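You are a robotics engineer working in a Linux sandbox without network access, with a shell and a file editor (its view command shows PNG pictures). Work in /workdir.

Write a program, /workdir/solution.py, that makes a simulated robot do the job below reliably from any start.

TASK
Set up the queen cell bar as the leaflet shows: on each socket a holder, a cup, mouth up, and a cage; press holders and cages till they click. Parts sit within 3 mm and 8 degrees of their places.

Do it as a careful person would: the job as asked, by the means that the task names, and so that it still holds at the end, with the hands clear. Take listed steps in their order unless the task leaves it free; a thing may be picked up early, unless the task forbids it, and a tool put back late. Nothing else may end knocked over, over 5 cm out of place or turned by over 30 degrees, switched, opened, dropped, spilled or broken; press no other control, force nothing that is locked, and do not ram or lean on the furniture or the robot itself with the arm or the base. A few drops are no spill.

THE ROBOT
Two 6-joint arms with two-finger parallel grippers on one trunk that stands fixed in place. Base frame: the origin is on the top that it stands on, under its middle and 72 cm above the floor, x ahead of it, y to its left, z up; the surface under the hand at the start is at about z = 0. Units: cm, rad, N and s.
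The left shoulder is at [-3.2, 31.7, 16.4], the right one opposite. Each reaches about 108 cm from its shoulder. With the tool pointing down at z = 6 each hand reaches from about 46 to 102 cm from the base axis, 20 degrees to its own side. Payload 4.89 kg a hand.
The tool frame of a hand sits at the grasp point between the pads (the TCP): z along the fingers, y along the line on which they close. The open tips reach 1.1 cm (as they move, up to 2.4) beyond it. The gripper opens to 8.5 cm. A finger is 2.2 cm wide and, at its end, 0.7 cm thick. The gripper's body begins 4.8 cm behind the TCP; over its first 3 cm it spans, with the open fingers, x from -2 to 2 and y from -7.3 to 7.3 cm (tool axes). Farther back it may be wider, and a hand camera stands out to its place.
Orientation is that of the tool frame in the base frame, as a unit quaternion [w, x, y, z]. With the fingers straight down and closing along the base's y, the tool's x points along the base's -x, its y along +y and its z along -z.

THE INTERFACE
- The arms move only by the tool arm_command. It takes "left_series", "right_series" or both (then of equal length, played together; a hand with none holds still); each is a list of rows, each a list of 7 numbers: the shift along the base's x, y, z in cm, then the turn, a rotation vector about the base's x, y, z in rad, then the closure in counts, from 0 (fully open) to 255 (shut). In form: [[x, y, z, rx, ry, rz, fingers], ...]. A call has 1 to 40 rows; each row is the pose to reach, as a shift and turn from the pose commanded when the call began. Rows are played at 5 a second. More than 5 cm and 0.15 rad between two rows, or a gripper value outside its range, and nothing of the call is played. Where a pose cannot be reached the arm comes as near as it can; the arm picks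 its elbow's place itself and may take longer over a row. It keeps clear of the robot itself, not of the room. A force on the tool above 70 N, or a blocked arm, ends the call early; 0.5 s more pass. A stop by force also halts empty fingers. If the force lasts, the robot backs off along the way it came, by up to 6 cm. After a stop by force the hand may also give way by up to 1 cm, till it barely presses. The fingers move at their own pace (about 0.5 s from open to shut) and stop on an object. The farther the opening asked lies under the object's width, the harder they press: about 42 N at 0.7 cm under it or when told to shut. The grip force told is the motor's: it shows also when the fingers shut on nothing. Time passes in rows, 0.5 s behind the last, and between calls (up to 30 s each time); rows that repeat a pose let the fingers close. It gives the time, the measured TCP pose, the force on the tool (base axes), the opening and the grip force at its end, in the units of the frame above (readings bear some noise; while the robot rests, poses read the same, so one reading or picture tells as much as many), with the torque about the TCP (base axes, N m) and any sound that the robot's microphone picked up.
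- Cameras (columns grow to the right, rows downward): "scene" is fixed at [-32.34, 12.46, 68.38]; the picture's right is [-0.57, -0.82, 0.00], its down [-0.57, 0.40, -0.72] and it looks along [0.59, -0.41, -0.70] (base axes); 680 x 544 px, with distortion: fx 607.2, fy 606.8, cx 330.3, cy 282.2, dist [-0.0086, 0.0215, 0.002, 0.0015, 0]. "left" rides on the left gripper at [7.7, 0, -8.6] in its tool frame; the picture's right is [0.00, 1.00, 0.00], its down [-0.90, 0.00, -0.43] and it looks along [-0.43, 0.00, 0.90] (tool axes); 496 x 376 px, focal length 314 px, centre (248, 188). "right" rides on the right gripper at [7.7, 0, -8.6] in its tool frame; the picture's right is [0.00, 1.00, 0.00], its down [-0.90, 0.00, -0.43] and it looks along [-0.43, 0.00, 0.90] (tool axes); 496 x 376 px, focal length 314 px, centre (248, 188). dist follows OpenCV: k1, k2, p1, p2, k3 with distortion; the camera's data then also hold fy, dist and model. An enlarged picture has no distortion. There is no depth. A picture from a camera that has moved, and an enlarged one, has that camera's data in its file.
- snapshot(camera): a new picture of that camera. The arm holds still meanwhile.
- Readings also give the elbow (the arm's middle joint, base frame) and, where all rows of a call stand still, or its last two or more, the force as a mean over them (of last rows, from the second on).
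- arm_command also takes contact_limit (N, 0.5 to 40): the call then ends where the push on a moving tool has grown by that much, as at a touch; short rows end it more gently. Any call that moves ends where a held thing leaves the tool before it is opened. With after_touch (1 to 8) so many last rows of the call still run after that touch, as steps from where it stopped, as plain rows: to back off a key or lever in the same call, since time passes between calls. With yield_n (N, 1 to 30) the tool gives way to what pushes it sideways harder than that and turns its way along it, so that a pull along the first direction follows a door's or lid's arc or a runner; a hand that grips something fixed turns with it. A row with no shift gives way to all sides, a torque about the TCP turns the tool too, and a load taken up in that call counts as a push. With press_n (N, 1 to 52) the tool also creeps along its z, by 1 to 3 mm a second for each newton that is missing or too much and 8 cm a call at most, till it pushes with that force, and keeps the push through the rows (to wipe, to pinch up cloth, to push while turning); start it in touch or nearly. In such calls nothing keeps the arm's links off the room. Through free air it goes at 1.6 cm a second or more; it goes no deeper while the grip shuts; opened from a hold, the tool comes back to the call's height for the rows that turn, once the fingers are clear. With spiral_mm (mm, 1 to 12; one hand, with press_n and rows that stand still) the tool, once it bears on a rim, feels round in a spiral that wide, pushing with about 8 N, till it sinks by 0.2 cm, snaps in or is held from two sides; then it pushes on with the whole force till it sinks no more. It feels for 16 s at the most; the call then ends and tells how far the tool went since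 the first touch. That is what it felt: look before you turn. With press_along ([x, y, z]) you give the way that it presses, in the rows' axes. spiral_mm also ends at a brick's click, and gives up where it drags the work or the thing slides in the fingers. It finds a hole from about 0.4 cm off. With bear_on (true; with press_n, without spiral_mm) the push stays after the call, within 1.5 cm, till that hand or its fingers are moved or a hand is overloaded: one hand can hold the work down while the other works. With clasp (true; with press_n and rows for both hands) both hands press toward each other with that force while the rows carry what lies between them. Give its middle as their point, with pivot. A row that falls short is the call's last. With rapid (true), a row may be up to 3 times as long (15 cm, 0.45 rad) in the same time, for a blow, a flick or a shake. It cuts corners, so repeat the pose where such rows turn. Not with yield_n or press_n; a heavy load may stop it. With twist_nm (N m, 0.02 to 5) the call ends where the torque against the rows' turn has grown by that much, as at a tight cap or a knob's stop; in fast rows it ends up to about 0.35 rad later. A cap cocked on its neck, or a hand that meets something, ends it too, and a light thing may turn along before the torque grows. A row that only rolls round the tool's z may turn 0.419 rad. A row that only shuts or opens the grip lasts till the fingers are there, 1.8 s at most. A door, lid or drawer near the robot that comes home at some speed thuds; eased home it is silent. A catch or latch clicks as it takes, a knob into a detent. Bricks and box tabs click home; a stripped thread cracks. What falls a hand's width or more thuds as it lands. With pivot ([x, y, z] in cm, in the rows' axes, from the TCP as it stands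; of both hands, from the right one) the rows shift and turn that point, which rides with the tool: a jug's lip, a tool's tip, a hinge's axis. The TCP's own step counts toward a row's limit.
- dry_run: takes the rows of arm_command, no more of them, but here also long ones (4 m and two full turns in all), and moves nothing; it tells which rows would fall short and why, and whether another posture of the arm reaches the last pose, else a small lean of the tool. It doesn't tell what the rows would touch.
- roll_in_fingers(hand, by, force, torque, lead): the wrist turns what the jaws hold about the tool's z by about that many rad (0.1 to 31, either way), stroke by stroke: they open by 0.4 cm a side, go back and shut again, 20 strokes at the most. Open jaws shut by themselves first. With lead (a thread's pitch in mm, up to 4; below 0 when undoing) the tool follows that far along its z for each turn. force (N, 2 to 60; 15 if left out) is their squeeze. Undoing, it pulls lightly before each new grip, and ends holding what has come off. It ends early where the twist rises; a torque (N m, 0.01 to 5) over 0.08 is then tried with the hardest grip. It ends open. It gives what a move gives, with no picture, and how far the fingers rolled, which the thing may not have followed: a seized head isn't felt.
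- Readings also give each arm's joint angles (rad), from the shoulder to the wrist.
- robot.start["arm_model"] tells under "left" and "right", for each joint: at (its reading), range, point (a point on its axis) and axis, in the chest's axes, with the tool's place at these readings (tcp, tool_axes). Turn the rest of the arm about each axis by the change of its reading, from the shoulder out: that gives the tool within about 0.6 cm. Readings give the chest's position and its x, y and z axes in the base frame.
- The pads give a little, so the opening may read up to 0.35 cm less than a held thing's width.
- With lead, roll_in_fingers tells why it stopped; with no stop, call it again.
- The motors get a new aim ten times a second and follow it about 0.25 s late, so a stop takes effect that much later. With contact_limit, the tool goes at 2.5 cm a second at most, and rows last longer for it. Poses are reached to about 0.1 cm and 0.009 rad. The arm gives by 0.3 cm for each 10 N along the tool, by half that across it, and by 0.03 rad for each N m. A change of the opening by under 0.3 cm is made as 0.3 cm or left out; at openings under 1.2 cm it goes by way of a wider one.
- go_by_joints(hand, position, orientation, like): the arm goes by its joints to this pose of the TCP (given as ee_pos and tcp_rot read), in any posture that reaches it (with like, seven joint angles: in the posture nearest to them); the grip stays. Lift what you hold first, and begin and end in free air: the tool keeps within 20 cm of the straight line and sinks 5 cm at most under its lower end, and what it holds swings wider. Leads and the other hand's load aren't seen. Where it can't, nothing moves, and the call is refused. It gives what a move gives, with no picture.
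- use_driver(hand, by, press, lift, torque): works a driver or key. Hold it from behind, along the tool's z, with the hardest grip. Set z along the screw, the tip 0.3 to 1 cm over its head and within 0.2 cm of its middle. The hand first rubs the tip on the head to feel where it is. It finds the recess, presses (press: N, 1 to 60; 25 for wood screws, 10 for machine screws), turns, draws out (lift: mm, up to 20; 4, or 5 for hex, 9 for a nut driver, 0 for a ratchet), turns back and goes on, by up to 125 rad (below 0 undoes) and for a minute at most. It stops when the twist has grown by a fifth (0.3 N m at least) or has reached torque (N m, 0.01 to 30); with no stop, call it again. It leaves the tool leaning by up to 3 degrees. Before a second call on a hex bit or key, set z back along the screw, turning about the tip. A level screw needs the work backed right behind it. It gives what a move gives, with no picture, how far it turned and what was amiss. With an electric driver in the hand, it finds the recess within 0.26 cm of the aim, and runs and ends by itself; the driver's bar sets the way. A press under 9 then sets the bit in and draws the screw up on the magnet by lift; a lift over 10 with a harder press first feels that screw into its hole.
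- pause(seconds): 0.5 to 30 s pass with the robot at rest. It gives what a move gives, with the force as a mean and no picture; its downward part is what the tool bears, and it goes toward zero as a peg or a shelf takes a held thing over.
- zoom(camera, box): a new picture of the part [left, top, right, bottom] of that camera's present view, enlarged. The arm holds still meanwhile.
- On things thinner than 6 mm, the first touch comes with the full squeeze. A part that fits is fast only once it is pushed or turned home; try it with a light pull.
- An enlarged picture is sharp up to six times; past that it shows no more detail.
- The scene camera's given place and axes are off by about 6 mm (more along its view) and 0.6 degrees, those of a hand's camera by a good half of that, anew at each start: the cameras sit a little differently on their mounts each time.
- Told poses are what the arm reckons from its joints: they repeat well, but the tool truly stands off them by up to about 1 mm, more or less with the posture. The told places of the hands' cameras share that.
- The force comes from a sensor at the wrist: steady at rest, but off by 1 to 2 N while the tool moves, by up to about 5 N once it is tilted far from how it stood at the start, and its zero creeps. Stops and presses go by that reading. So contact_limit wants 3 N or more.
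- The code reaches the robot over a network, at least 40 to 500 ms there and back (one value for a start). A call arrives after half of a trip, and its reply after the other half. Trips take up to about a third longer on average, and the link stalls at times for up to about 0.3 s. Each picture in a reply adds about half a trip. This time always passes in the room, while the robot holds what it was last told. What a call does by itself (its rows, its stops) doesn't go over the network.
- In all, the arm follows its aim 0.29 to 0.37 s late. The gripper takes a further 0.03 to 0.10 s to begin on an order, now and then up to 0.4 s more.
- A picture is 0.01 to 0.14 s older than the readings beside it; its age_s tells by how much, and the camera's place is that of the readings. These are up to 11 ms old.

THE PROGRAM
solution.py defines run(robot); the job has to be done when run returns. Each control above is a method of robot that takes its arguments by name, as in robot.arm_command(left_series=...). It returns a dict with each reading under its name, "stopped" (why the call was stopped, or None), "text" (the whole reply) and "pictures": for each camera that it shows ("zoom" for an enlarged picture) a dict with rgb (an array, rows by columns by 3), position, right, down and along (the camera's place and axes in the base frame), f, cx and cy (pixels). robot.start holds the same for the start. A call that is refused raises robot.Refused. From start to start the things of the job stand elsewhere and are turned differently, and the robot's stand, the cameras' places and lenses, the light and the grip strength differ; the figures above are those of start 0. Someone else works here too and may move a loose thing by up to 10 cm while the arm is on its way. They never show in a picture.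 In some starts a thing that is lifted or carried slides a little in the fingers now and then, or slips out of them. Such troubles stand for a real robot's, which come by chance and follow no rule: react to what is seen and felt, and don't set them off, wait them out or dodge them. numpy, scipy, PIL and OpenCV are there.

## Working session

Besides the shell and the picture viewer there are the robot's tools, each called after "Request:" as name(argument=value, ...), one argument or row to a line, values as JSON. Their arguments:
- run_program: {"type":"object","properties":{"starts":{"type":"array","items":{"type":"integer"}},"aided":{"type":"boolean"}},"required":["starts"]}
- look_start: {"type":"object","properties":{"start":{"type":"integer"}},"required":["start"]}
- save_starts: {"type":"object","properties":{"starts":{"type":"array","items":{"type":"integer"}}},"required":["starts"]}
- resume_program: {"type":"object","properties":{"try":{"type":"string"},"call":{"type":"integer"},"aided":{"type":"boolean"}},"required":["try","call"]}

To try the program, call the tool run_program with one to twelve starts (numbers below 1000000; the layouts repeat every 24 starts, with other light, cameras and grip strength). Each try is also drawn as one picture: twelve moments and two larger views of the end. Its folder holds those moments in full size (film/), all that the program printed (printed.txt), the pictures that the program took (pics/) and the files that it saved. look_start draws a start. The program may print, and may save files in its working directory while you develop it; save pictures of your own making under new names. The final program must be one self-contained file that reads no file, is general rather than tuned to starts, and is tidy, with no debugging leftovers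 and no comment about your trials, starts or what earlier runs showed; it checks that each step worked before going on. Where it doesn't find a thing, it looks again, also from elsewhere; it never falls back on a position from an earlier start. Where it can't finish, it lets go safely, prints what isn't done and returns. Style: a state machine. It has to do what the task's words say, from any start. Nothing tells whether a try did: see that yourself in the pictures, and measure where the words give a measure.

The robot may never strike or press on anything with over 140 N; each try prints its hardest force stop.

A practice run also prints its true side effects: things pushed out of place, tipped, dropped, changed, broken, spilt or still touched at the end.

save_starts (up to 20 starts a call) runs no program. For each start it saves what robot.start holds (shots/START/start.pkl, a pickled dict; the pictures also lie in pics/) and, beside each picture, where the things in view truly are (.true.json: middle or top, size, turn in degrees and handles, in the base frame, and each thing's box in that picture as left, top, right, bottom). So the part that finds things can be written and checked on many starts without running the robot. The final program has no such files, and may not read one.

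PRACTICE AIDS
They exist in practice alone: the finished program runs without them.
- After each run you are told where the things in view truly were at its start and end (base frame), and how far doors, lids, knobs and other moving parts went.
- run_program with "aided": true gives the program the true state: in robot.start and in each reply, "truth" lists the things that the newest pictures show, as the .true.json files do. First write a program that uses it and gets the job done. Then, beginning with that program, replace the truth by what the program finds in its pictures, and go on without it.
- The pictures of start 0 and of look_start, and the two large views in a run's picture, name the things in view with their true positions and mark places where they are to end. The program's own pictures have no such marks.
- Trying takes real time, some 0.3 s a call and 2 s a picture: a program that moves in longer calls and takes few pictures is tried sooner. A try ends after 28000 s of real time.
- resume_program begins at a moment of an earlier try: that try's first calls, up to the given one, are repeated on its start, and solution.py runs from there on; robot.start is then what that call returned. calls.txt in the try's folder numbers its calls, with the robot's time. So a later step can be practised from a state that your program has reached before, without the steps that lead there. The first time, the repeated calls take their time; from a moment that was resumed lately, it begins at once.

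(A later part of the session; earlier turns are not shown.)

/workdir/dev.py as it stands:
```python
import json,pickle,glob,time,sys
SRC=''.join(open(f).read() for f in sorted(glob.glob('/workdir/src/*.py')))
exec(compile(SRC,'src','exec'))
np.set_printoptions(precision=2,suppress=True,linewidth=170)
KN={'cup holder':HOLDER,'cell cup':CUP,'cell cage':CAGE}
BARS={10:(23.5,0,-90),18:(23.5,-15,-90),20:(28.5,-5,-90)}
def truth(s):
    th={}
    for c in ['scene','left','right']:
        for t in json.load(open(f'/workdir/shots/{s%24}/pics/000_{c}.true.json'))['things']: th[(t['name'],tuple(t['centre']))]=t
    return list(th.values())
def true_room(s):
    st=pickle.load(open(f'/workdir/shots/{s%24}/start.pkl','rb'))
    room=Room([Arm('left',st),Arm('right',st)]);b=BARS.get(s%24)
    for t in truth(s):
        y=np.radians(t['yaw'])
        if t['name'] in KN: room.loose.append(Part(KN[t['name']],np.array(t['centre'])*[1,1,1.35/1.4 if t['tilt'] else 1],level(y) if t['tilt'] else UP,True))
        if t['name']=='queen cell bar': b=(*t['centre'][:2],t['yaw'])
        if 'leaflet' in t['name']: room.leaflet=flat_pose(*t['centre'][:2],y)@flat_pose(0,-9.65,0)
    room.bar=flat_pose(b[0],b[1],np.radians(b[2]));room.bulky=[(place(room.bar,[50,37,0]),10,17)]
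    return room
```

```bash
cd /workdir && cat src/10_room.py src/40_hand.py
```

```text
# ------------------------------------------------------- the arms and the room

UPPER_ARM, FOREARM, SIDE_OFFSET, WRIST_LINK, WRIST_TO_TCP = 42.5, 39.2, 13.4, 10.0, 24.2
PAD_HALF_WIDTH, PAD_TIP, PAD_LENGTH = 1.1, 2.42, 3.75
FULL_OPENING = 8.52
LEAST_CARE = 0.15   # share of the margins that is kept where there is no other way
TRAVEL_FLOOR = 3.0  # on their way the hands stay above whatever lies about
LEVERS = np.array([70.0, 70.0, 50.0, 28.0, 26.0, 10.0])  # cm that a rad of each joint moves the hand


class Arm:
    """Kinematics of an arm, for the posture with the elbow up and the wrist ahead."""

    def __init__(self, name, start):
        model = start["arm_model"][name]
        self.name, self.side = name, 1.0 if name == "left" else -1.0
        self.base = np.add(model["point"][0], start["chest position"])
        self.limits = np.delete(model["range"], 2, 0) + [0.08, -0.08]
        self.limits[2, 0] = 0.35
        self.limits[4] = 0.35, np.pi - 0.35
        self.joints = np.delete(start[name + "_joint angles"], 2)
        self.shunned = np.zeros((0, 6))  # postures in which something has failed

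    def shun(self, pose):
        self.shunned = np.vstack([self.shunned, np.nan_to_num(self.solve(pose))])[-12:]

    def from_shunned(self, joints):
        return norm((joints[..., None, :] - self.shunned) * LEVERS)

    def skeleton(self, joints):
        """Inward direction, elbow, forearm's end, wrist direction and tool pose."""
        turn, lift, bend, pitch, lean, roll = np.moveaxis(joints, -1, 0)
        ahead = level(-self.side * turn)
        inward = self.side * np.cross(ahead, UP)
        elbow = self.base + UPPER_ARM * swing(UP, ahead, lift)
        end = elbow + FOREARM * swing(UP, ahead, lift + bend)
        link = swing(ahead, -UP, lift + bend - pitch)
        z = swing(inward, swing(-UP, -ahead, lift + bend - pitch), lean)
        x = swing(-link, self.side * np.cross(z, link), roll)
        tcp = end + SIDE_OFFSET * inward + WRIST_LINK * link + WRIST_TO_TCP * z
        return inward, elbow, end, link, make_pose(np.stack([x, np.cross(z, x), z], -1), tcp)

    def forward(self, joints):
        return self.skeleton(joints)[-1]

    def solve(self, poses):
        """Joint angles for tool poses; NaN where a pose is out of reach."""
        x, z = poses[..., :3, 0], poses[..., :3, 2]
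        wrist = poses[..., :3, 3] - WRIST_TO_TCP * z - self.base
        with np.errstate(invalid="ignore"):
            heading = bearing(wrist) + self.side * np.arcsin(SIDE_OFFSET / norm(wrist[..., :2]))
            ahead = level(heading)
            lean = np.arccos(self.side * dot(z, np.cross(ahead, UP)))
            droop = np.arctan2(-dot(z, ahead), -z[..., 2])
            link = swing(ahead, -UP, droop)
            end = wrist - WRIST_LINK * link
            out, high = dot(end, ahead), end[..., 2]
            bend = np.arccos((out ** 2 + high ** 2 - UPPER_ARM ** 2 - FOREARM ** 2)
                             / (2 * UPPER_ARM * FOREARM))
        lift = np.arctan2(out, high) - np.arctan2(FOREARM * np.sin(bend),
                                                  UPPER_ARM + FOREARM * np.cos(bend))
        roll = np.arctan2(self.side * dot(x, np.cross(z, link)), -dot(x, link))
        joints = np.stack([-self.side * heading, lift, bend, lift + bend - droop, lean, roll], -1)
        allowed = ((joints > self.limits[:, 0]) & (joints < self.limits[:, 1])).all(-1)
        return np.where(allowed[..., None], joints, np.nan)

    def limbs(self, joints):
        """Capsules (end, end, radius): shoulder, upper arm, elbow, forearm, three wrist joints."""
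        inward, elbow, end, link, tool = self.skeleton(joints)
        side, wrist = SIDE_OFFSET * inward, end + SIDE_OFFSET * inward + WRIST_LINK * link
        return [(self.base + 0 * inward, self.base + 16 * inward, 6.6),
                (self.base + side, elbow + side, 5.2),
                (elbow - inward, elbow + 16 * inward, 6.8),
                (elbow, end, 4.6),
                (end - 3 * inward, end + side, 4.6),
                (end + side - 3.5 * link, wrist, 4.6),
                (wrist - 3.5 * tool[..., :3, 2], wrist + 9 * tool[..., :3, 2], 4.4)]


def pad_tip(opening):
    """How far the pads reach beyond the TCP."""
    return PAD_TIP - 0.1 * (opening / 2 - 0.6) ** 2


def hand_balls(opening):
    """Balls (x, y, z, radius in the tool frame) that fill the gripper and its camera."""
    half, tip = opening / 2, pad_tip(opening)
    finger = [(x, half + 0.35, tip - back, 0.35)
              for x in (-0.75, 0.0, 0.75) for back in (0.35, 1.1, 1.9, 2.8)]
    finger += [(0.0, half + 0.75, tip - back, 0.65) for back in (1.15, 2.1, 3.1)]
    finger += [(x, y, z, 0.9) for x in (-0.7, 0.7) for y, z in (
        (half + 0.9, tip - 4.3), (half + 2.4, tip - 5.0), (half / 2 + 4.3, tip - 7.2),
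        (6.1, tip - 9.4))]
    finger += [(0.0, half / 2 + 0.8, -4.6, 1.9), (0.0, 2.2, -7.6, 2.2), (0.0, 2.8, -10.8, 1.3),
               (2.4, 1.4, -10.8, 1.3), (-4.3, 0.9, -9.3, 1.5), (-4.3, 0.9, -11.0, 1.5)]
    middle = [(0.0, 0.0, -12.6, 4.0), (5.5, 0.0, -11.3, 1.2), (8.3, 0.0, -9.85, 2.2)]
    return np.vstack([finger, np.multiply(finger, (1, -1, 1, 1)), middle])


def part_balls(part):
    inset = min(part.kind.radius, part.kind.length / 2)
    centres = part.along(np.linspace(inset, part.kind.length - inset, 4))
    return np.column_stack([centres, np.full(4, 1.2 * part.kind.radius)])


def to_capsule(points, start, end, radius):
    start = np.asarray(start)[..., None, :]
    span = np.asarray(end)[..., None, :] - start
    share = np.clip(dot(points - start, span) / dot(span, span), 0, 1)
    return norm(points - start - share[..., None] * span) - radius


def to_corner(*excesses):
    """Distance to a body, from how far a point is beyond each of its square-set faces."""
    excess = np.stack(np.broadcast_arrays(*excesses), -1)
    return norm(np.maximum(excess, 0)) + np.minimum(excess.max(-1), 0)


def to_column(points, foot, radius, height):
    return to_corner(norm(points[..., :2] - foot[:2]) - radius, points[..., 2] - height)


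def to_part(points, part):
    offset = points - part.centre
    height = offset @ part.axis
    return to_corner(norm(offset - height[..., None] * part.axis) - part.kind.radius,
                     abs(height) - part.kind.length / 2)


def overlap(part, other):
    return to_part(part_balls(part)[:, :3], other).min() < 0.3


def stopovers(arm, ends):
    """Yields postures that a way between two ends may lead through, the likeliest first."""
    chance, poses = np.random.default_rng(0), arm.forward(ends)
    yield ends[1]
    for rise in (4, 9, 16, 28):
        yield from arm.solve(shifted(poses, rise * UP))
    for spread in np.linspace(0.2, 0.9, 90):
        shift = chance.uniform(3, 16) * (UP + chance.normal(0, 0.7, 3))
        yield from arm.solve(shifted(poses, shift))
        between = ends[0] + chance.random(6) * (ends[1] - ends[0]) - (0, spread / 2, 0, 0, 0, 0)
        yield np.clip(between + chance.normal(0, spread, 6), *arm.limits.T)


class Room:
    """What is known of the bench, and how much room it leaves the arms."""

    def __init__(self, arms):
        self.arms = arms
        self.bar = None      # pose: x along the bar, y toward the wall
        self.leaflet = None  # pose: the middle of its lower edge, y toward its back
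        self.bulky = []      # (foot, radius, height) of other things on the bench
        self.care = 1.0      # the share of the usual margins that is kept
        self.loose = []
        self.mounted = [0] * len(SOCKETS)  # how many parts each socket has
        self.unfinished = set()            # sockets with one more part, which isn't home

    def socket(self, index, height=0.0):
        return place(self.bar, [SOCKETS[index], 0.0, height])

    def around_socket(self, index):
        return place(self.bar, grid(SOCKETS[index] + np.array([-4.8, 4.8]), (-1.8, 1.8), [BAR_TOP]))

    def sockets_for(self, kind):
        return [index for index, count in enumerate(self.mounted)
                if count == STEPS.index(kind) and index not in self.unfinished]

    def seated(self, index, kind):
        return Part(kind, self.socket(index, kind.seat + kind.length / 2), UP, known=True)

    def mounted_parts(self):
        return [self.seated(index, kind) for index, count in enumerate(self.mounted)
                for kind in STEPS[:count + (index in self.unfinished)]]

    def missing(self, kind):
        """How many parts of this kind are neither mounted nor known to lie about."""
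        return len(SOCKETS) - sum(part.kind is kind and part.failures < MOST_FAILURES
                                  for part in self.loose + self.mounted_parts())

    def lacks_parts(self):
        return any(self.missing(kind) > 0 for kind in STEPS)

    def on_bench(self, points, margin=0.0):
        spots = local(self.bar, points)[..., :2]
        return ((spots - margin > BENCH[0]) & (spots + margin < BENCH[1])).all(-1)

    def bar_corners(self, margin):
        return [place(self.bar, grid(*[(-half - margin, half + margin) for half in (length, width)],
                                     (0, height)) + (middle, 0, 0))
                for middle, length, width, height in BAR_BLOCKS + ((0.0, 10.0, 0.6, PEG_TOP),)]

    def floors(self, point, doubt=0.3):
        """The heights at which a part may rest whose middle is over this point, give or take doubt."""
        along, across, _ = abs(local(self.bar, point))
        off_cradle = max(along - CRADLE[0], across - CRADLE[1])
        off_bar = max(along - BAR_HALF_LENGTH, across - BAR_HALF_WIDTH)
        tops = [(0.0, 0.5 - off_cradle), (CRADLE[2], max(off_cradle, 0.5 - off_bar)), (BAR_TOP, off_bar)]
        tops += [(kind.entry - 0.05, norm((point - self.socket(index))[:2]) - 0.5)
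                 for kind in (HOLDER, CUP) for index in self.sockets_for(kind)]
        return {height for height, off in tops if off < doubt}

    def other(self, arm):
        return next(each for each in self.arms if each is not arm)

    def to_furniture(self, points, care=None):
        """Room between points and the large fixed things, less a margin for each."""
        x, y, z = np.moveaxis(points, -1, 0)
        gaps = [(to_column(points, np.zeros(2), 5.0, 4.5), 1.1),
                (to_column(points, np.zeros(2), 4.6, 9.0), 0.6),
                (to_corner(abs(x) - 7.6, abs(y) - 2.7, abs(z - 10.0) - 1.2), 0.7),
                (to_corner(np.hypot(x + 7.0, y) - 3.7, abs(z - 10.5) - 1.7), 0.7),
                (to_capsule(points, (-0.8, 0.0, 11.0), (-19.0, 0.0, 102.0), 2.0), 1.0)]
        for arm in self.arms:
            gaps += [(to_column(points, arm.base, 7.3, 6.8), 3.0),
                     (to_column(points, arm.base, 6.3, 23.0), 1.9)]
        if self.leaflet is not None:
            across, back, _ = np.moveaxis(local(self.leaflet, points), -1, 0)
            face = z * np.cos(LEAFLET_SLOPE) - back * np.sin(LEAFLET_SLOPE)
            profile = np.maximum(np.maximum(face, back - LEAFLET_DEPTH), z - LEAFLET_HEIGHT)
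            gaps.append((to_corner(abs(across) - LEAFLET_HALF_WIDTH, profile), 1.2))
        if self.bar is not None:
            gaps.append((WALL_BEHIND_BAR - local(self.bar, points)[..., 1], 0.0))
        gaps += [(to_column(points, *thing), 1.5) for thing in self.bulky]
        return np.min([gap - (care or self.care) * margin for gap, margin in gaps], 0)

    def to_work(self, points, skip=None):
        """Room between points and the bar and the parts; skip is a part or a socket's index."""
        gaps = [to_part(points, part) for part in self.loose if part is not skip]
        if self.bar is not None:
            x, y, z = np.moveaxis(local(self.bar, points), -1, 0)
            gaps += [to_corner(abs(x - middle) - length, abs(y) - width, z - height)
                     for middle, length, width, height in BAR_BLOCKS]
            for index, count in enumerate(self.mounted):
                count += index in self.unfinished
                if index != skip:
                    top = STEPS[count - 1].seat + STEPS[count - 1].length if count else PEG_TOP
                    radius = CAGE.radius if count == len(STEPS) else 1.1
                    gaps.append(to_column(points, self.socket(index), radius, top))
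        return np.min(gaps, 0) - 0.25 * self.care if gaps else np.full(points.shape[:-1], np.inf)

    def clearance(self, arm, joints, opening, held=None, skip=None, floor=0.0):
        """Least room around an arm in each posture; below zero it may touch something."""
        joints = np.atleast_2d(joints)
        result = np.full(len(joints), -np.inf)
        reached = ~np.isnan(joints[:, 0])
        if not reached.any():
            return result
        tool, limbs = arm.forward(joints[reached]), arm.limbs(joints[reached])
        balls = hand_balls(opening)
        if held is not None:
            balls = np.vstack([balls, part_balls(held)])
        groups = [(balls[:, :3] @ tool[:, :3, :3].swapaxes(1, 2) + tool[:, None, :3, 3], balls[:, 3])]
        for (start, end, radius), count in zip(limbs[:0:-1], (4, 4, 4, 8, 4, 7)):
            groups.append((np.linspace(end, start, count, axis=1), np.full(count, radius)))
        points = np.concatenate([group[0] for group in groups], 1)[:, :-2]
        radii = np.concatenate([group[1] for group in groups])[:-2]
        gaps = self.to_furniture(points)
        other = self.other(arm)
        other_limbs, other_tool = other.limbs(other.joints), other.forward(other.joints)
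        other_limbs.append((place(other_tool, [0, 0, -4]), place(other_tool, [2, 0, -10]), 8.5))
        for limb in other_limbs:
            gaps = np.minimum(gaps, to_capsule(points, *limb) - 2.2)
        hand, wrist = len(balls), len(balls) + 8
        for limb, count in zip(limbs, (wrist, wrist, wrist, hand)):
            gaps[:, :count] = np.minimum(gaps[:, :count], to_capsule(points[:, :count], *limb) - 2.0)
        low = points[..., 2] - radii < 13.0
        gaps[low] = np.minimum(gaps[low], self.to_work(points[low], skip))
        to_floor = np.where(radii > 1.0, points[..., 2] - 0.5, np.inf)
        gaps = np.minimum(gaps, points[..., 2] - floor if floor else to_floor)
        result[reached] = (gaps - radii).min(1)
        return result

    def in_sight(self, eyes, targets, arm=None, joints=None):
        """Whether nothing large is between eyes and targets, with the arm in these postures."""
        shares = np.linspace(0, 1, 17)[:, None] ** 1.4
        points = (1 - shares) * targets[..., None, :] + shares * eyes[..., None, :]
        gaps = self.to_furniture(points, LEAST_CARE)
        for each in self.arms:
            for limb in each.limbs(joints if each is arm else each.joints)[:4]:
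                gaps = np.minimum(gaps, to_capsule(points, *limb) - 0.5)
        return (gaps > 0).all(-1)

    def route(self, arm, goal, opening, held=None):
        """A clear way to the goal, as closely spaced joint angles, or None."""
        def room_at(joints):
            return self.clearance(arm, joints, opening, held, floor=TRAVEL_FLOOR)

        def stretch(start, end):
            return np.linspace(start, end, int(norm((end - start) * LEVERS) / 1.2) + 2)

        def is_clear(way):
            need = (room_at_ends - 0.25 + 0.08 * norm((way[:, None] - ends) * LEVERS)).min(1)
            return (arm.from_shunned(way) >= keep_off).all() and all(
                (room_at(way[::step]) >= np.minimum(need[::step], 1.5)).all() for step in (6, 1))

        def extended(tree, stop):
            nearest = sorted(tree, key=lambda path: norm((path[-1] - stop) * LEVERS))[:3]
            return next((path + [stop] for path in sorted(nearest, key=len)
                         if is_clear(stretch(path[-1], stop))), None)

        ends = np.array([arm.joints, goal])
        room_at_ends = np.clip(room_at(ends), -2.0, 0.7)
        keep_off = np.minimum(arm.from_shunned(ends).min(0), 3.0) - 0.05
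        trees = [[[end]] for end in ends]
        for stop in stopovers(arm, ends):
            if is_clear(stop[None]):
                paths = [extended(tree, stop) for tree in trees]
                if all(paths):
                    stops = paths[0] + paths[1][-2::-1]
                    return np.vstack([stretch(a, b) for a, b in zip(stops, stops[1:])])
                for tree, path in zip(trees, paths):
                    tree += [path] if path else []
        return None


# ------------------------------------------------------------------- the hands

ROW_SHIFT, ROW_TURN, CALL_ROWS, CALL_TURN = 4.5, 0.135, 38, 2.7
CARRY_SHIFT = 2.5  # a part is carried more gently
COUNTS_PER_CM = 29.94


class Interrupted(Exception):
    """A move through free air has ended early or has fallen short."""


def camera_pose(data):
    axes = np.column_stack([data["right"], data["down"], data["along"]])
    return make_pose(Rotation.from_matrix(axes).as_matrix(), data["position"])


class Hand:
    """One arm with its gripper, force sensor and camera."""

    def __init__(self, robot, name):
        self.robot, self.name, self.arm = robot, name, Arm(name, robot.start)
        self.opening = FULL_OPENING  # what the fingers were last told
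        self.held = None             # the part between them, in the tool frame
        self.seen_held = None        # ... and where the camera last saw it
        self.clicked = False
        self.read(robot.start)
        self.lens = robot.start["pictures"][name]
        self.told_mount = np.linalg.inv(self.pose) @ camera_pose(self.lens)
        self.mount = self.told_mount
        self.bench_colour = np.zeros(3)

    def read(self, reply):
        turn = Rotation.from_quat(np.roll(reply[self.name + "_tcp_rot"], -1))
        self.pose = make_pose(turn.as_matrix(), reply[self.name + "_ee_pos"])
        self.force = np.array(reply[self.name + "_ft_force"])
        self.width, self.squeeze = reply[self.name + "_width"], reply[self.name + "_grasp_force"]
        self.clicked |= "snap" in str(reply.get("heard"))
        joints = self.arm.solve(self.pose)
        told = np.delete(reply[self.name + "_joint angles"], 2)
        self.arm.joints = joints if abs(joints - told).max() < 0.2 else told

    def holding(self):
        return (self.held is not None and self.squeeze > 5.0
                and -0.4 < self.width - self.held.span() < 0.25)

    def lower_end(self):
        return place(self.pose, self.held.along(0.0))

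    def play(self, moves, opening=None, **options):
        """Plays shifts and turns from the commanded pose, then sets the opening; tells of a stop."""
        openings = [self.opening] * len(moves) + [self.opening if opening is None else opening]
        counts = np.clip(np.round((FULL_OPENING - np.array(openings)) * COUNTS_PER_CM), 0, 255)
        rows = [[*map(float, move), int(count)] for move, count in zip([*moves, moves[-1]], counts)]
        reply = self.robot.arm_command(**{self.name + "_series": rows}, **options)
        self.read(reply)
        if not reply["stopped"]:
            self.opening = openings[-1]
        return reply["stopped"]

    def set_opening(self, opening):
        self.play([np.zeros(6)], opening)

    def nudge(self, shift):
        """Shifts the commanded pose, whatever the tool bears on."""
        return self.play([np.r_[shift, 0, 0, 0]])

    def descend(self, depth):
        """Goes straight down, slowly, till the tool touches something."""
        depths = np.linspace(0, depth, int(depth / 0.2) + 2)[1:]
        return self.play(np.outer(depths, (0, 0, -1, 0, 0, 0)), contact_limit=4.0)

    def glide(self, pose, step=2.0, opening=None, **options):
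        """Goes straight to a pose that is near."""
        move = difference(pose, self.pose)
        count = min(int(max(norm(move[:3]) / step, norm(move[3:]) / ROW_TURN)) + 1, CALL_ROWS)
        return self.play(np.linspace(0, move, count + 1)[1:], opening, **options)

    def follow(self, way, opening=None):
        """Goes through free air along joint angles, easing in and out."""
        poses = self.arm.forward(way)
        turns = Rotation.from_matrix(poses[1:, :3, :3] @ poses[:-1, :3, :3].swapaxes(1, 2))
        efforts = np.maximum(norm(np.diff(poses[:, :3, 3], axis=0)) / (CARRY_SHIFT if self.held else ROW_SHIFT),
                             turns.magnitude() / ROW_TURN)
        count = int(efforts.sum()) + 3
        pace = np.minimum(3, np.minimum(np.arange(1, count + 1), np.arange(count, 0, -1)))
        marks = np.cumsum(pace) / pace.sum() * efforts.sum()
        poses = self.arm.forward(np.column_stack(
            [np.interp(marks, np.r_[0, np.cumsum(efforts)], joint) for joint in way.T]))
        origin = self.pose
        while len(poses):
            moves = difference(poses[:CALL_ROWS], origin)
            moves = moves[np.maximum.accumulate(norm(moves[:, 3:])) < CALL_TURN]
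            stopped = self.play(moves, opening if len(moves) == len(poses) else None)
            misses = norm(difference(poses[:len(moves)], self.pose) * (1, 1, 1, 10, 10, 10))
            if stopped or misses[-1] > 0.8:
                self.arm.shun(poses[min(misses.argmin() + 1, len(moves) - 1)])
                raise Interrupted(stopped or "the arm fell short")
            origin, poses = poses[len(moves) - 1], poses[len(moves):]

    def shoot(self, points=None, screened=True):
        """A new picture, enlarged around the points if any are given."""
        if points is None:
            data = self.robot.snapshot(camera=self.name)["pictures"][self.name]
        else:
            whole = Picture(self.lens, self.pose @ self.mount)
            pixels = whole.pixels(np.reshape(points, (-1, 3)))
            half = whole.size * np.clip((np.ptp(pixels, axis=0) / whole.size).max(), 1 / 6, 0.98) / 2
            middle = np.clip((pixels.min(0) + pixels.max(0)) / 2, half, whole.size - half)
            box = [float(value) for value in (*(middle - half), *(middle + half))]
            data = self.robot.zoom(camera=self.name, box=box)["pictures"]["zoom"]
        self.pose = camera_pose(data) @ np.linalg.inv(self.told_mount)
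        balls = hand_balls(self.width)
        balls = balls[balls[:, 2] > -7.0] if screened else balls[:0]
        screens = np.column_stack([place(self.pose, balls[:, :3]), balls[:, 3]])
        return Picture(data, self.pose @ self.mount, screens, self.bench_colour)

    def see_held(self, guess, slack):
        """Where the camera sees the held part, in the tool frame; None if it doesn't."""
        picture = self.shoot(guess.moved(self.pose).hull(0.8), False)
        part, found = fit_held(picture, guess.moved(self.pose), self.pose[:3, 1], slack)
        return part.moved(np.linalg.inv(self.pose)) if found > 0.4 else None

    def track_held(self):
        """Follows the held part if it has slid since it was last seen; tells whether it is seen."""
        before, now = self.seen_held, self.see_held(self.seen_held, 0.8)
        if now is None:
            return False
        slide, sight = now.centre - before.centre, unit(before.centre - self.mount[:3, 3])
        if (norm(np.cross(slide, sight)) > 0.1 or norm(slide) > 0.1 + 0.2 * now.kind.radius
                or norm(now.axis - before.axis) > 0.02):
            self.held, self.seen_held = replace(now, centre=self.held.centre + slide), now
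        return True

    def calibrate(self):
        """Finds how the camera truly sits, from its view of the open fingers."""
        pictures = [self.shoot(place(self.pose, grid((-1.3, 1.3), (3.7 * side, 5.5 * side), (-3.2, 2.0))), False)
                    for side in (-1, 1)]
        seeming, found = find_pads(pictures, self.pose)
        if found > 0.85:
            self.mount = np.linalg.inv(seeming) @ self.pose @ self.mount
        return found > 0.85
```

```bash
cd /workdir && cat dbg.py seg.sh view.py ed.py; head -c 5000 runs/020_start49/out.txt; ls runs/020_start49
```

```text
# ---- development hooks
import pickle,time,traceback,builtins
from copy import deepcopy
np.set_printoptions(precision=2,suppress=True,linewidth=200)
_out=open('out.txt','w');_clock=[0,0,0];_fits=[];_pics={};_state=['']
def say(*a): builtins.print(*a,file=_out,flush=True)
print=say
def _pid(p):
    if not hasattr(p,'n'): return -1
    _pics[p.n]=({k:v for k,v in p.data.items() if k!='rgb'},p.pose,p.screens,p.bench_colour);return p.n
_oi=Picture.__init__
def _init(s,data,*a,**k): _oi(s,data,*a,**k);s.data=data
Picture.__init__=_init
_os=Hand.shoot
def _shoot(s,*a,**k):
    p=_os(s,*a,**k);_clock[1]+=1;p.n=_clock[1];_pid(p);return p
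Hand.shoot=_shoot
_or=Hand.read
def _read(s,r):
    _or(s,r);_clock[0]=r['clock']
    s.extra={k[:14]:(str(v).split('): ')[-1].split('; the comm')[0][:110] if 'as much as' not in str(v) else 'touch') for k,v in r.items() if not k.startswith(('left_','right_','chest','stopped in','arm_model','stops so')) and k not in('text','truth','pictures','clock') and 'allow a turn' not in k and v is not None}
Hand.read=_read
_op=Hand.play
def _play(s,moves,opening=None,**k):
    p0=s.pose;r=_op(s,moves,opening,**k);_clock[1]+=1
    say(f'    #{_clock[1]} {s.name[0]} n{len(moves)} at{s.pose[:3,3]} err{(difference(s.pose,p0)-moves[-1])[:3]} F{s.force} w{s.width}/{s.squeeze:.0f}',f'low{place(s.pose,s.held.along(0.))}' if s.held else '',s.extra or '')

    return r
Hand.play=_play
def _wrap(name,show):
    f=globals()[name]
    def g(p,*a,**k):
        _clock[2]+=1;a0=deepcopy([x for x in a if not isinstance(x,Room)]);r=f(p,*a,**k);_clock[2]-=1
        if not _clock[2]:
            fz=lambda x:('part',x.kind.name,x.centre,x.axis,x.known) if isinstance(x,Part) else ('kind',x.name) if isinstance(x,Kind) else x
            _fits.append((name,_state[0],_pid(p),[fz(x) for x in a0],[fz(x) for x in (r if isinstance(r,tuple) else (r,))]));say(f'    p{p.n} {name}',show(a0,r))
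        return r
    globals()[name]=g
_sp=lambda a,r:f'{a[0].name} none at {a[1]}' if r[0] is None else f'{r[0].kind.name} {r[0].centre} {r[0].axis} found {r[1]:.2f}'+(f' d{r[0].centre-a[0].centre} {np.degrees(norm(np.cross(r[0].axis,a[0].axis))):.1f}deg' if isinstance(a[0],Part) else '')
for _n in('fit_part','fit_resting','find_part','fit_held','fit_seated'): _wrap(_n,_sp)
_wrap('with_ends_told',lambda a,r:f'{r.axis} {r.known}')
_mb=Job.measure_bar
def _mbar(s,p,sl):
    b=s.room.bar;r=_mb(s,p,sl);_fits.append(('bar',_state[0],_pid(p),[b,sl],[s.room.bar]));say(f'    p{p.n} bar {r} {s.room.bar[:2,3]} {np.degrees(bearing(s.room.bar[:3,0])):.2f}');return r
Job.measure_bar=_mbar
def _ws(n):
    f=getattr(Job,n)
    def g(s):
        _state[0]=n;gr=s.grip
        say(f'{n.upper()} t={_clock[0]:.0f} #{_clock[1]} {s.room.mounted} loose {len(s.room.loose)}',f'{gr.arm.name} {gr.part.kind.name}{gr.part.centre} {gr.part.axis} tilt {np.degrees(lean_of(gr.pose[2,:3])):.0f} cost {gr.cost:.1f} sock {gr.socket} fails {gr.part.failures}' if n=='approach' else '')
        r=f(s)
        if n=='find_leaflet': say('  leaflet',None if s.room.leaflet is None else s.room.leaflet[:2,3],s.room.bulky)
        return r
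    setattr(Job,n,g)
for _s in State:
    if _s is not State.DONE: _ws(_s.name.lower())
_run=run
_truth={};_TN={'holder':'cup holder','cup':'cell cup','cage':'cell cage'};CAP=750
def _true(kind,c):
    T=[t for t in _truth.get('last',[]) if t['name']==_TN[kind.name]]
    return min(T,key=lambda t:norm(t['centre']-c)) if T else None
def _tell(tag,part):
    t=_true(part.kind,part.centre)
    if t: say(f'  TRUE {tag} {part.kind.name} d{t["centre"]-part.centre} tilt {t["tilt"]} yaw {t["yaw"]}')
    return t
_mh=Hand.see_held
def _mheld(s,g,sl):
    r=_mh(s,g,sl);g=s.held.moved(s.pose);n='ref' if _state[0]=='pick' else 'held';t=_tell(n,g);_fits.append((n,_state[0],_clock[1],[('part',g.kind.name,g.centre,g.axis,True),s.pose,t],[]));return r
Hand.see_held=_mheld
_ms=Job.measure_seated
def _mseat(s,i,k):
    r=_ms(s,i,k);t=_tell(f'seated{i}',s.room.seated(i,k));_fits.append(('seat',_state[0],_clock[1],[t],[]));return r
Job.measure_seated=_mseat
_ts=Job.take_stock
def _tst(s,*a,**k):
    T=[];o=s.hand.shoot
    def sh(*a):
        p=o(*a)
        if not T: T.append(_truth.get('last',[]))
        return p
    s.hand.shoot=sh
    try: r=_ts(s,*a,**k)
    finally: del s.hand.shoot
    for t in T[0]:
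        if t['name'] in _TN.values() and s.lost and _state[0]=='search' and not any(_TN[p.kind.name]==t['name'] and norm(p.centre-t['centre'])<.8 for p in s.room.loose+s.room.mounted_parts()): say(f'    p{r[0].n} missed',t['name'],t['centre'],t['tilt'],local(s.room.bar,np.array(t['centre'])),k)
    return r
Job.take_stock=_tst
_ex=Job.examine
def _exa(s,*a):
    p=_ex(s,*a)
    if p and 'last' in _truth:
        t=_true(p.kind,p.centre)
        if not t or norm(t['centre']-p.centre)>.6 or p.lying!=(45<t['tilt']<135): say('PHANTOM',_clock[1],p.kind.name,p.centre,t and (t['centre'],t['tilt']))
    return p
Job.examine=_exa
class _Stop(BaseException): pass
class _Robot:
    def __init__(s,r): s.r=r;s.start=r.start;s.Refused=r.Refused
    def __getattr__(s,n):
        def f(**k):
            if _clock[1]>CAP: raise _Stop()
            r=getattr(s.r,n)(**k)
            _truth['text']=r.get('text')
            if 'truth' in r: _truth['last']=r['truth']
            return r
        return f
def run(robot):
    t0=time.time();robot=_Robot(robot)
    try: _run(robot)
    except _Stop: say('CAPPED')
    except Exception: say('CRASH',traceback.format_exc())
    say('real',round(time.time()-t0),'cpu',round(time.process_time()))
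    pickle.dump((_pics,_fits),open('dbg.pkl','wb'))
seg () 
{ 
    awk -v a="$2" -v b="$3" '{ if (match($0,/^ +[#p][0-9]+/)) {n=substr($1,2)+0}; if (n>=a && n<=b) print }' runs/$1/out.txt | sed -E "s/ +/ /g; s/.?'stops so far[^}]*}//; s/ err\[[^]]*\]//; s/\[ /[/g; s/ \]/]/g" | grep -v '^CHOOSE' | cut -c1-${4:-200}
}
exec(open('/workdir/ex/d.py').read())
KK={k.name:k for k in STEPS}
def thaw(x): return Part(KK[x[1]],*x[2:]) if isinstance(x,tuple) and x and isinstance(x[0],str) and x[0]=='part' else KK[x[1]] if isinstance(x,tuple) and x and isinstance(x[0],str) and x[0]=='kind' else x
_c={}
class _D(dict):
    def __missing__(s,k): return cv2.imread(glob.glob(s['glob'])[0])[...,::-1].copy()
def load(run):
    if run not in _c:
        _c.clear();pics,fits=pickle.load(open(f'/workdir/runs/{run}/dbg.pkl','rb'));fs=sorted(glob.glob(f'/workdir/runs/{run}/pics/*.png'),key=lambda f:int(f.split('/')[-1].split('_')[0]))[-len(pics):];pics={i:(_D(v[0],glob=f),*v[1:]) for (i,v),f in zip(sorted(pics.items()),fs)};_c[run]=pics,[(n,st,i,[thaw(x) for x in a],[thaw(x) for x in r]) for n,st,i,a,r in fits]
    return _c[run]
def pic(run,i): return Picture(*load(run)[0][i])
def label(im,t):
    im=np.ascontiguousarray(im);cv2.putText(im,t,(4,20),0,.65,(0,0,0),4);cv2.putText(im,t,(4,20),0,.65,(0,255,255),1);return im
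def shown(run,i):
    i=min(load(run)[0],key=lambda k:abs(k-i));p=pic(run,i);im=np.ascontiguousarray(load(run)[0][i][0]['rgb']).copy();F=[f for f in load(run)[1] if f[2]==i];t=f'{run[9:]}:{i}'
    P=[f for f in F if f[0] in('fit_part','fit_resting','find_part','fit_held','fit_seated') and f[4][0] is not None]
    if P:
        f=max(P,key=lambda f:f[4][1]);draw(p,tube_outline(f[4][0],p.eye),im);t+=f' {f[1]} {f[4][1]:.2f}'
    for f in F:
        if f[0]=='bar':
            L=place(f[4][0],bar_outline(f[4][0],p));draw(p,L[p.shows(L.mean(1))],im)
    return label(im,t)
if __name__=='__main__':
    ims=[];cols=int(sys.argv[1]);w=int(sys.argv[2])
    for a in sys.argv[3:]:
        if '_' in a: run=a
        else: ims.append(shown(run,int(a)))
    sheet(ims,cols,size=(w,w*376//496))
def rep(f,*pairs):
    import glob
    f=glob.glob(f'/workdir/src/{f}*')[0];s=open(f).read()
    for a,b in zip(pairs[::2],pairs[1::2]):
        assert s.count(a)==1,(f,s.count(a),a)
        s=s.replace(a,b)
    open(f,'w').write(s)
def redef(f,name,new):
    """replace a def (by name) with new text"""
    import glob,ast
    f=glob.glob(f'/workdir/src/{f}*')[0];s=open(f).read();L=s.split('\n')
    n=[x for x in ast.walk(ast.parse(s)) if isinstance(x,(ast.FunctionDef,ast.ClassDef)) and x.name==name];assert len(n)==1,name
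    L[n[0].lineno-1:n[0].end_lineno]=new.strip('\n').split('\n');open(f,'w').write('\n'.join(L))
def add(f,new):
    import glob
    open(glob.glob(f'/workdir/src/{f}*')[0],'a').write(new)
GET_READY t=0 #0 [0, 0, 0, 0] loose 0 
    #1 l n12 at[28.24 19.99 62.54] err[-0.01  0.01 -0.01] F[ 0.1  0.3 -0.5] w8.53/0  
    #5 r n11 at[ 37.16 -39.76  62.57] err[-0.06  0.01  0.02] F[ 0.5  0.4 -0.4] w8.53/0  
FIND_BAR t=8 #8 [0, 0, 0, 0] loose 0 
    p4 bar True [28.47 -9.99] -89.90
FIND_LEAFLET t=8 #8 [0, 0, 0, 0] loose 0 
    #9 r n19 at[-11.26 -68.04  62.65] err[0.05 0.02 0.1 ] F[ 0.2 -0.3  0.2] w8.53/0  
    #10 l n8 at[32.27  0.85 52.9 ] err[ 0.   -0.05 -0.04] F[ 0.6 -0.2  0.1] w8.53/0  
  leaflet [ 54.8  -16.94] [(array([ 64.3 , -57.68]), 12.90847520828247, 22.779662132263184)]
SEARCH t=18 #11 [0, 0, 0, 0] loose 0 
    #12 l n9 at[ 27.13 -14.2   39.49] err[-0.02 -0.01  0.04] F[ 1.   1.3 -0.4] w8.53/0  
    p14 find_part cage [16.49 -4.93  1.35] [-0.4   0.92  0.  ] found 0.91
    p14 with_ends_told [-0.4   0.92  0.  ] False
    p15 find_part cage [ 18.13 -30.58   1.35] [-0.94  0.34  0.  ] found 0.95
    p15 with_ends_told [-0.94  0.34  0.  ] False
    p16 find_part cage [ 34.19 -43.67   1.35] [-0.92  0.39  0.  ] found 0.91
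    p16 with_ends_told [-0.92  0.39  0.  ] False
    p17 find_part cage [ 26.62 -16.09   2.55] [ 1. -0.  0.] found 0.00
    p18 find_part cage [28.5  -8.04  3.95] [-0.02  1.    0.  ] found 0.55
    p19 find_part cage [28.45 -6.43  5.8 ] [0.02 1.   0.  ] found 0.75
    p19 with_ends_told [0.02 1.   0.  ] False
PHANTOM 19 cage [28.45 -6.43  5.8 ] ([16.5, -5.0, 1.4], 90)
    p20 find_part cup [36.62  1.21  0.8 ] [0. 0. 1.] found 1.12
    p21 find_part cup [36.57 -6.53  0.8 ] [0. 0. 1.] found 1.12
    p22 find_part holder none at [55.3  -5.55  1.4 ]
    p23 find_part holder [46.81 -3.52  1.  ] [0. 0. 1.] found 1.10
    p24 find_part holder none at [55.63  2.72  1.4 ]
    p25 find_part holder [ 41.58 -17.61   1.  ] [0. 0. 1.] found 1.10
    p26 find_part holder none at [ 53.68 -36.14   1.4 ]
    p27 find_part holder [14.98 15.77  1.  ] [0. 0. 1.] found 1.08
    p28 find_part holder none at [ 57.32 -39.65   1.4 ]
    #29 l n8 at[31.18  7.36 39.38] err[ 0.01 -0.03 -0.07] F[-0.6  0.5 -0.5] w8.53/0  
    p31 find_part cage [ 28.54 -17.97   3.95] [-0.  1.  0.] found 0.73
    p31 with_ends_told [-0.  1.  0.] True
PHANTOM 31 cage [ 28.54 -17.97   3.95] ([18.1, -30.6, 1.4], 90)
    p32 find_part cage [27.9   4.5   3.95] [-0.23  0.97  0.  ] found 0.31
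    p33 find_part cup [31.49 24.77  0.8 ] [0. 0. 1.] found 1.10
    p34 find_part cup [48.53 10.61  0.8 ] [0. 0. 1.] found 1.10
    p35 find_part holder none at [55.37 -3.75  1.4 ]
    p36 find_part holder [20.45 20.06  1.  ] [0. 0. 1.] found 1.10
CHOOSE t=40 #36 [0, 0, 0, 0] loose 12 
SEARCH t=40 #36 [0, 0, 0, 0] loose 12 
    #37 l n6 at[27.88 -7.83 39.78] err[ 0.01 -0.02 -0.02] F[-0.2  0.3  0.1] w8.53/0  
    p39 find_part cage [ 34.16 -43.67   1.35] [-0.92  0.39  0.  ] found 0.94
    p39 with_ends_told [-0.92  0.39  0.  ] False
    p40 find_part cage [ 28.56 -23.53   3.95] [1.   0.09 0.  ] found 0.00
    p41 find_part holder none at [55.35 -2.62  1.4 ]
    p42 find_part holder none at [ 54.4  -19.86   1.4 ]
    p43 find_part holder none at [ 53.63 -35.36   1.4 ]
    p44 find_part holder none at [ 4.96 -1.13  1.4 ]
    p45 find_part holder none at [ 56.64 -39.39   1.4 ]
    #46 l n6 at[28.17  7.44 39.44] err[-0.    0.05 -0.01] F[-1.1  0.8 -0.4] w8.53/0  
    p48 find_part cage [29.2   4.34  3.95] [0.24 0.97 0.  ] found 0.00
    p49 find_part holder none at [55.28 -2.87  1.4 ]
    p50 find_part holder none at [5.11 1.05 1.4 ]
    #51 l n11 at[ 23.53 -26.22  38.93] err[-0.03 -0.08 -0.06] F[ 1.1 -0.1 -0.5] w8.53/0  
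    p53 find_part cage [ 17.13 -49.55   1.35] [0.03 1.   0.  ] found 0.85
    p53 with_ends_told [-0.03 -1.   -0.  ] True
    p54 find_part holder none at [ 53.61 -36.54   1.4 ]
    #55 l n9 at[ 48.79 -15.85  39.42] err[ 0.06 -0.06 -0.03] F[ 0.6  0.  -1. ] w8.53/0  
    p57 find_part holder none at [ 21.81 -18.57   1.4 ]
    p58 find_part holder none at [18.32  1.36  1.4 ]
    p59 find_part holder none at [ 21.94 -24.13   1.4 ]
    p60 find_part holder none at [12.19 -6.85  1.4 ]
    p61 find_part holder none at [ 60.58 -43.45   1.4 ]
    p62 find_part holder none at [ 58.63 -41.45   1.4 ]
    #63 l n16 at[24.04 30.34 39.48] err[-0.04 -0.03  0.03] F[-0.9  0.1  1. ] w8.53/0  
    p65 find_part cup none at [29.18 55.64  1.4 ]
    p66 find_part cup none at [34.51 55.75  1.4 ]
    p67 find_part cup none at [23.   55.59  1.4 ]
    p68 find_part cup none at [11.9  55.57  1.4 ]
    p69 find_part cup none at [19.29 55.57  1.4 ]
    p70 find_part holder none at [4.84 1.64 1.4 ]
    #71 l n21 at[ 1.81 71.79 59.1 ] err[-0.01 -0.05 -0.06] F[ 0.3 -0.3 -0.4] w8.53/0  
    #72 l n5 at[-11.31  68.03  62.52] err[0.02 0.02 0.04] F[ 0.2 -0.1  0.1] w8.53/0  
    #73 r n13 at[ 24.25 -59.46  39.01] err[ 0.01  0.01 -0.02] F[0.5 0.9 0.4] w8.53/0  
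    p75 find_part cup none at [ 28.69 -75.68   1.4 ]
    p76 find_part cup none at [ 39.88 -75.64   1.4 ]
    p77 find_part cup none at [ 34.25 -75.61   1.4 ]
    p78 find_part cup none at [ 32.   -75.58   1.4 ]
 calls.txt
dbg.pkl
film
film.png
out.txt
pics
printed.txt
solution.py
```

```bash
cd /workdir && export OMP_NUM_THREADS=1 && cat ex/d.py && python3 view.py 3 496 020_start49 13 14 19 30 31 38
```

```text
exec(open('/workdir/dev.py').read())
import os
def logs(ss=range(24)):
    for s in ss:
        f=sorted(glob.glob(f'/workdir/runs/0[01][089]_start{s}/log.pkl'))
        if f: yield (s,*pickle.load(open(f[0],'rb')))
def tparts(tr): return [Part(KN[t['name']],np.array(t['centre'])*[1,1,1.35/1.4 if t['tilt'] else 1],level(np.radians(t['yaw'])) if t['tilt'] else UP,True) for t in tr if t['name'] in KN]
def sheet(ims,cols,f='v/a.png',size=None):
    ims=[np.clip(i,0,255).astype(np.uint8) for i in ims]
    if size: ims=[cv2.resize(i,size,interpolation=cv2.INTER_AREA) for i in ims]
    while len(ims)%cols: ims.append(ims[0]*0)
    cv2.imwrite(f,np.vstack([np.hstack(ims[i:i+cols]) for i in range(0,len(ims),cols)])[:,:,::-1])
def draw(p,lines,im=None,col=(0,255,255)):
    im=np.ascontiguousarray(p.rgb.astype(np.uint8)) if im is None else im
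    for q in p.pixels(lines.mean(1) if lines.ndim==3 else lines): 
        if abs(q).max()<2000: cv2.circle(im,tuple(np.round(q*16).astype(int)),18,col,-1,cv2.LINE_AA,4)
    return im
def screens(tool,w):
    b=hand_balls(w);b=b[b[:,2]>-7];return np.column_stack([place(tool,b[:,:3]),b[:,3]])
def calib(log,n):
    L=[l for l in log if l[0]=='pad' and l[1]==n];tm=L[0][3];ps=[Picture(l[2],tm) for l in L]
    pose,f=find_pads(ps,np.eye(4))
    return tm,np.linalg.inv(pose)@tm,pose,f,ps
def overview(log):
    C={n:calib(log,n) for n in('left','right')};P=[];col={}
    for tag,n,d,q in log[::-1]:
        if tag=='pad': continue
        tool=camera_pose(d)@np.linalg.inv(C[n][0])
        col.setdefault(n,np.median(Picture(d,tool).colour[:200].reshape(-1,3),0))
        P.insert(0,Picture(d,tool@C[n][1],screens(tool,8.5),col[n]));P[0].q=q
    return C,P

def cached():
    if not os.path.exists('/tmp/ov.pkl'): pickle.dump([(s,overview(log)[1],tr) for s,log,tr in logs()],open('/tmp/ov.pkl','wb'))
    return pickle.load(open('/tmp/ov.pkl','rb'))
```

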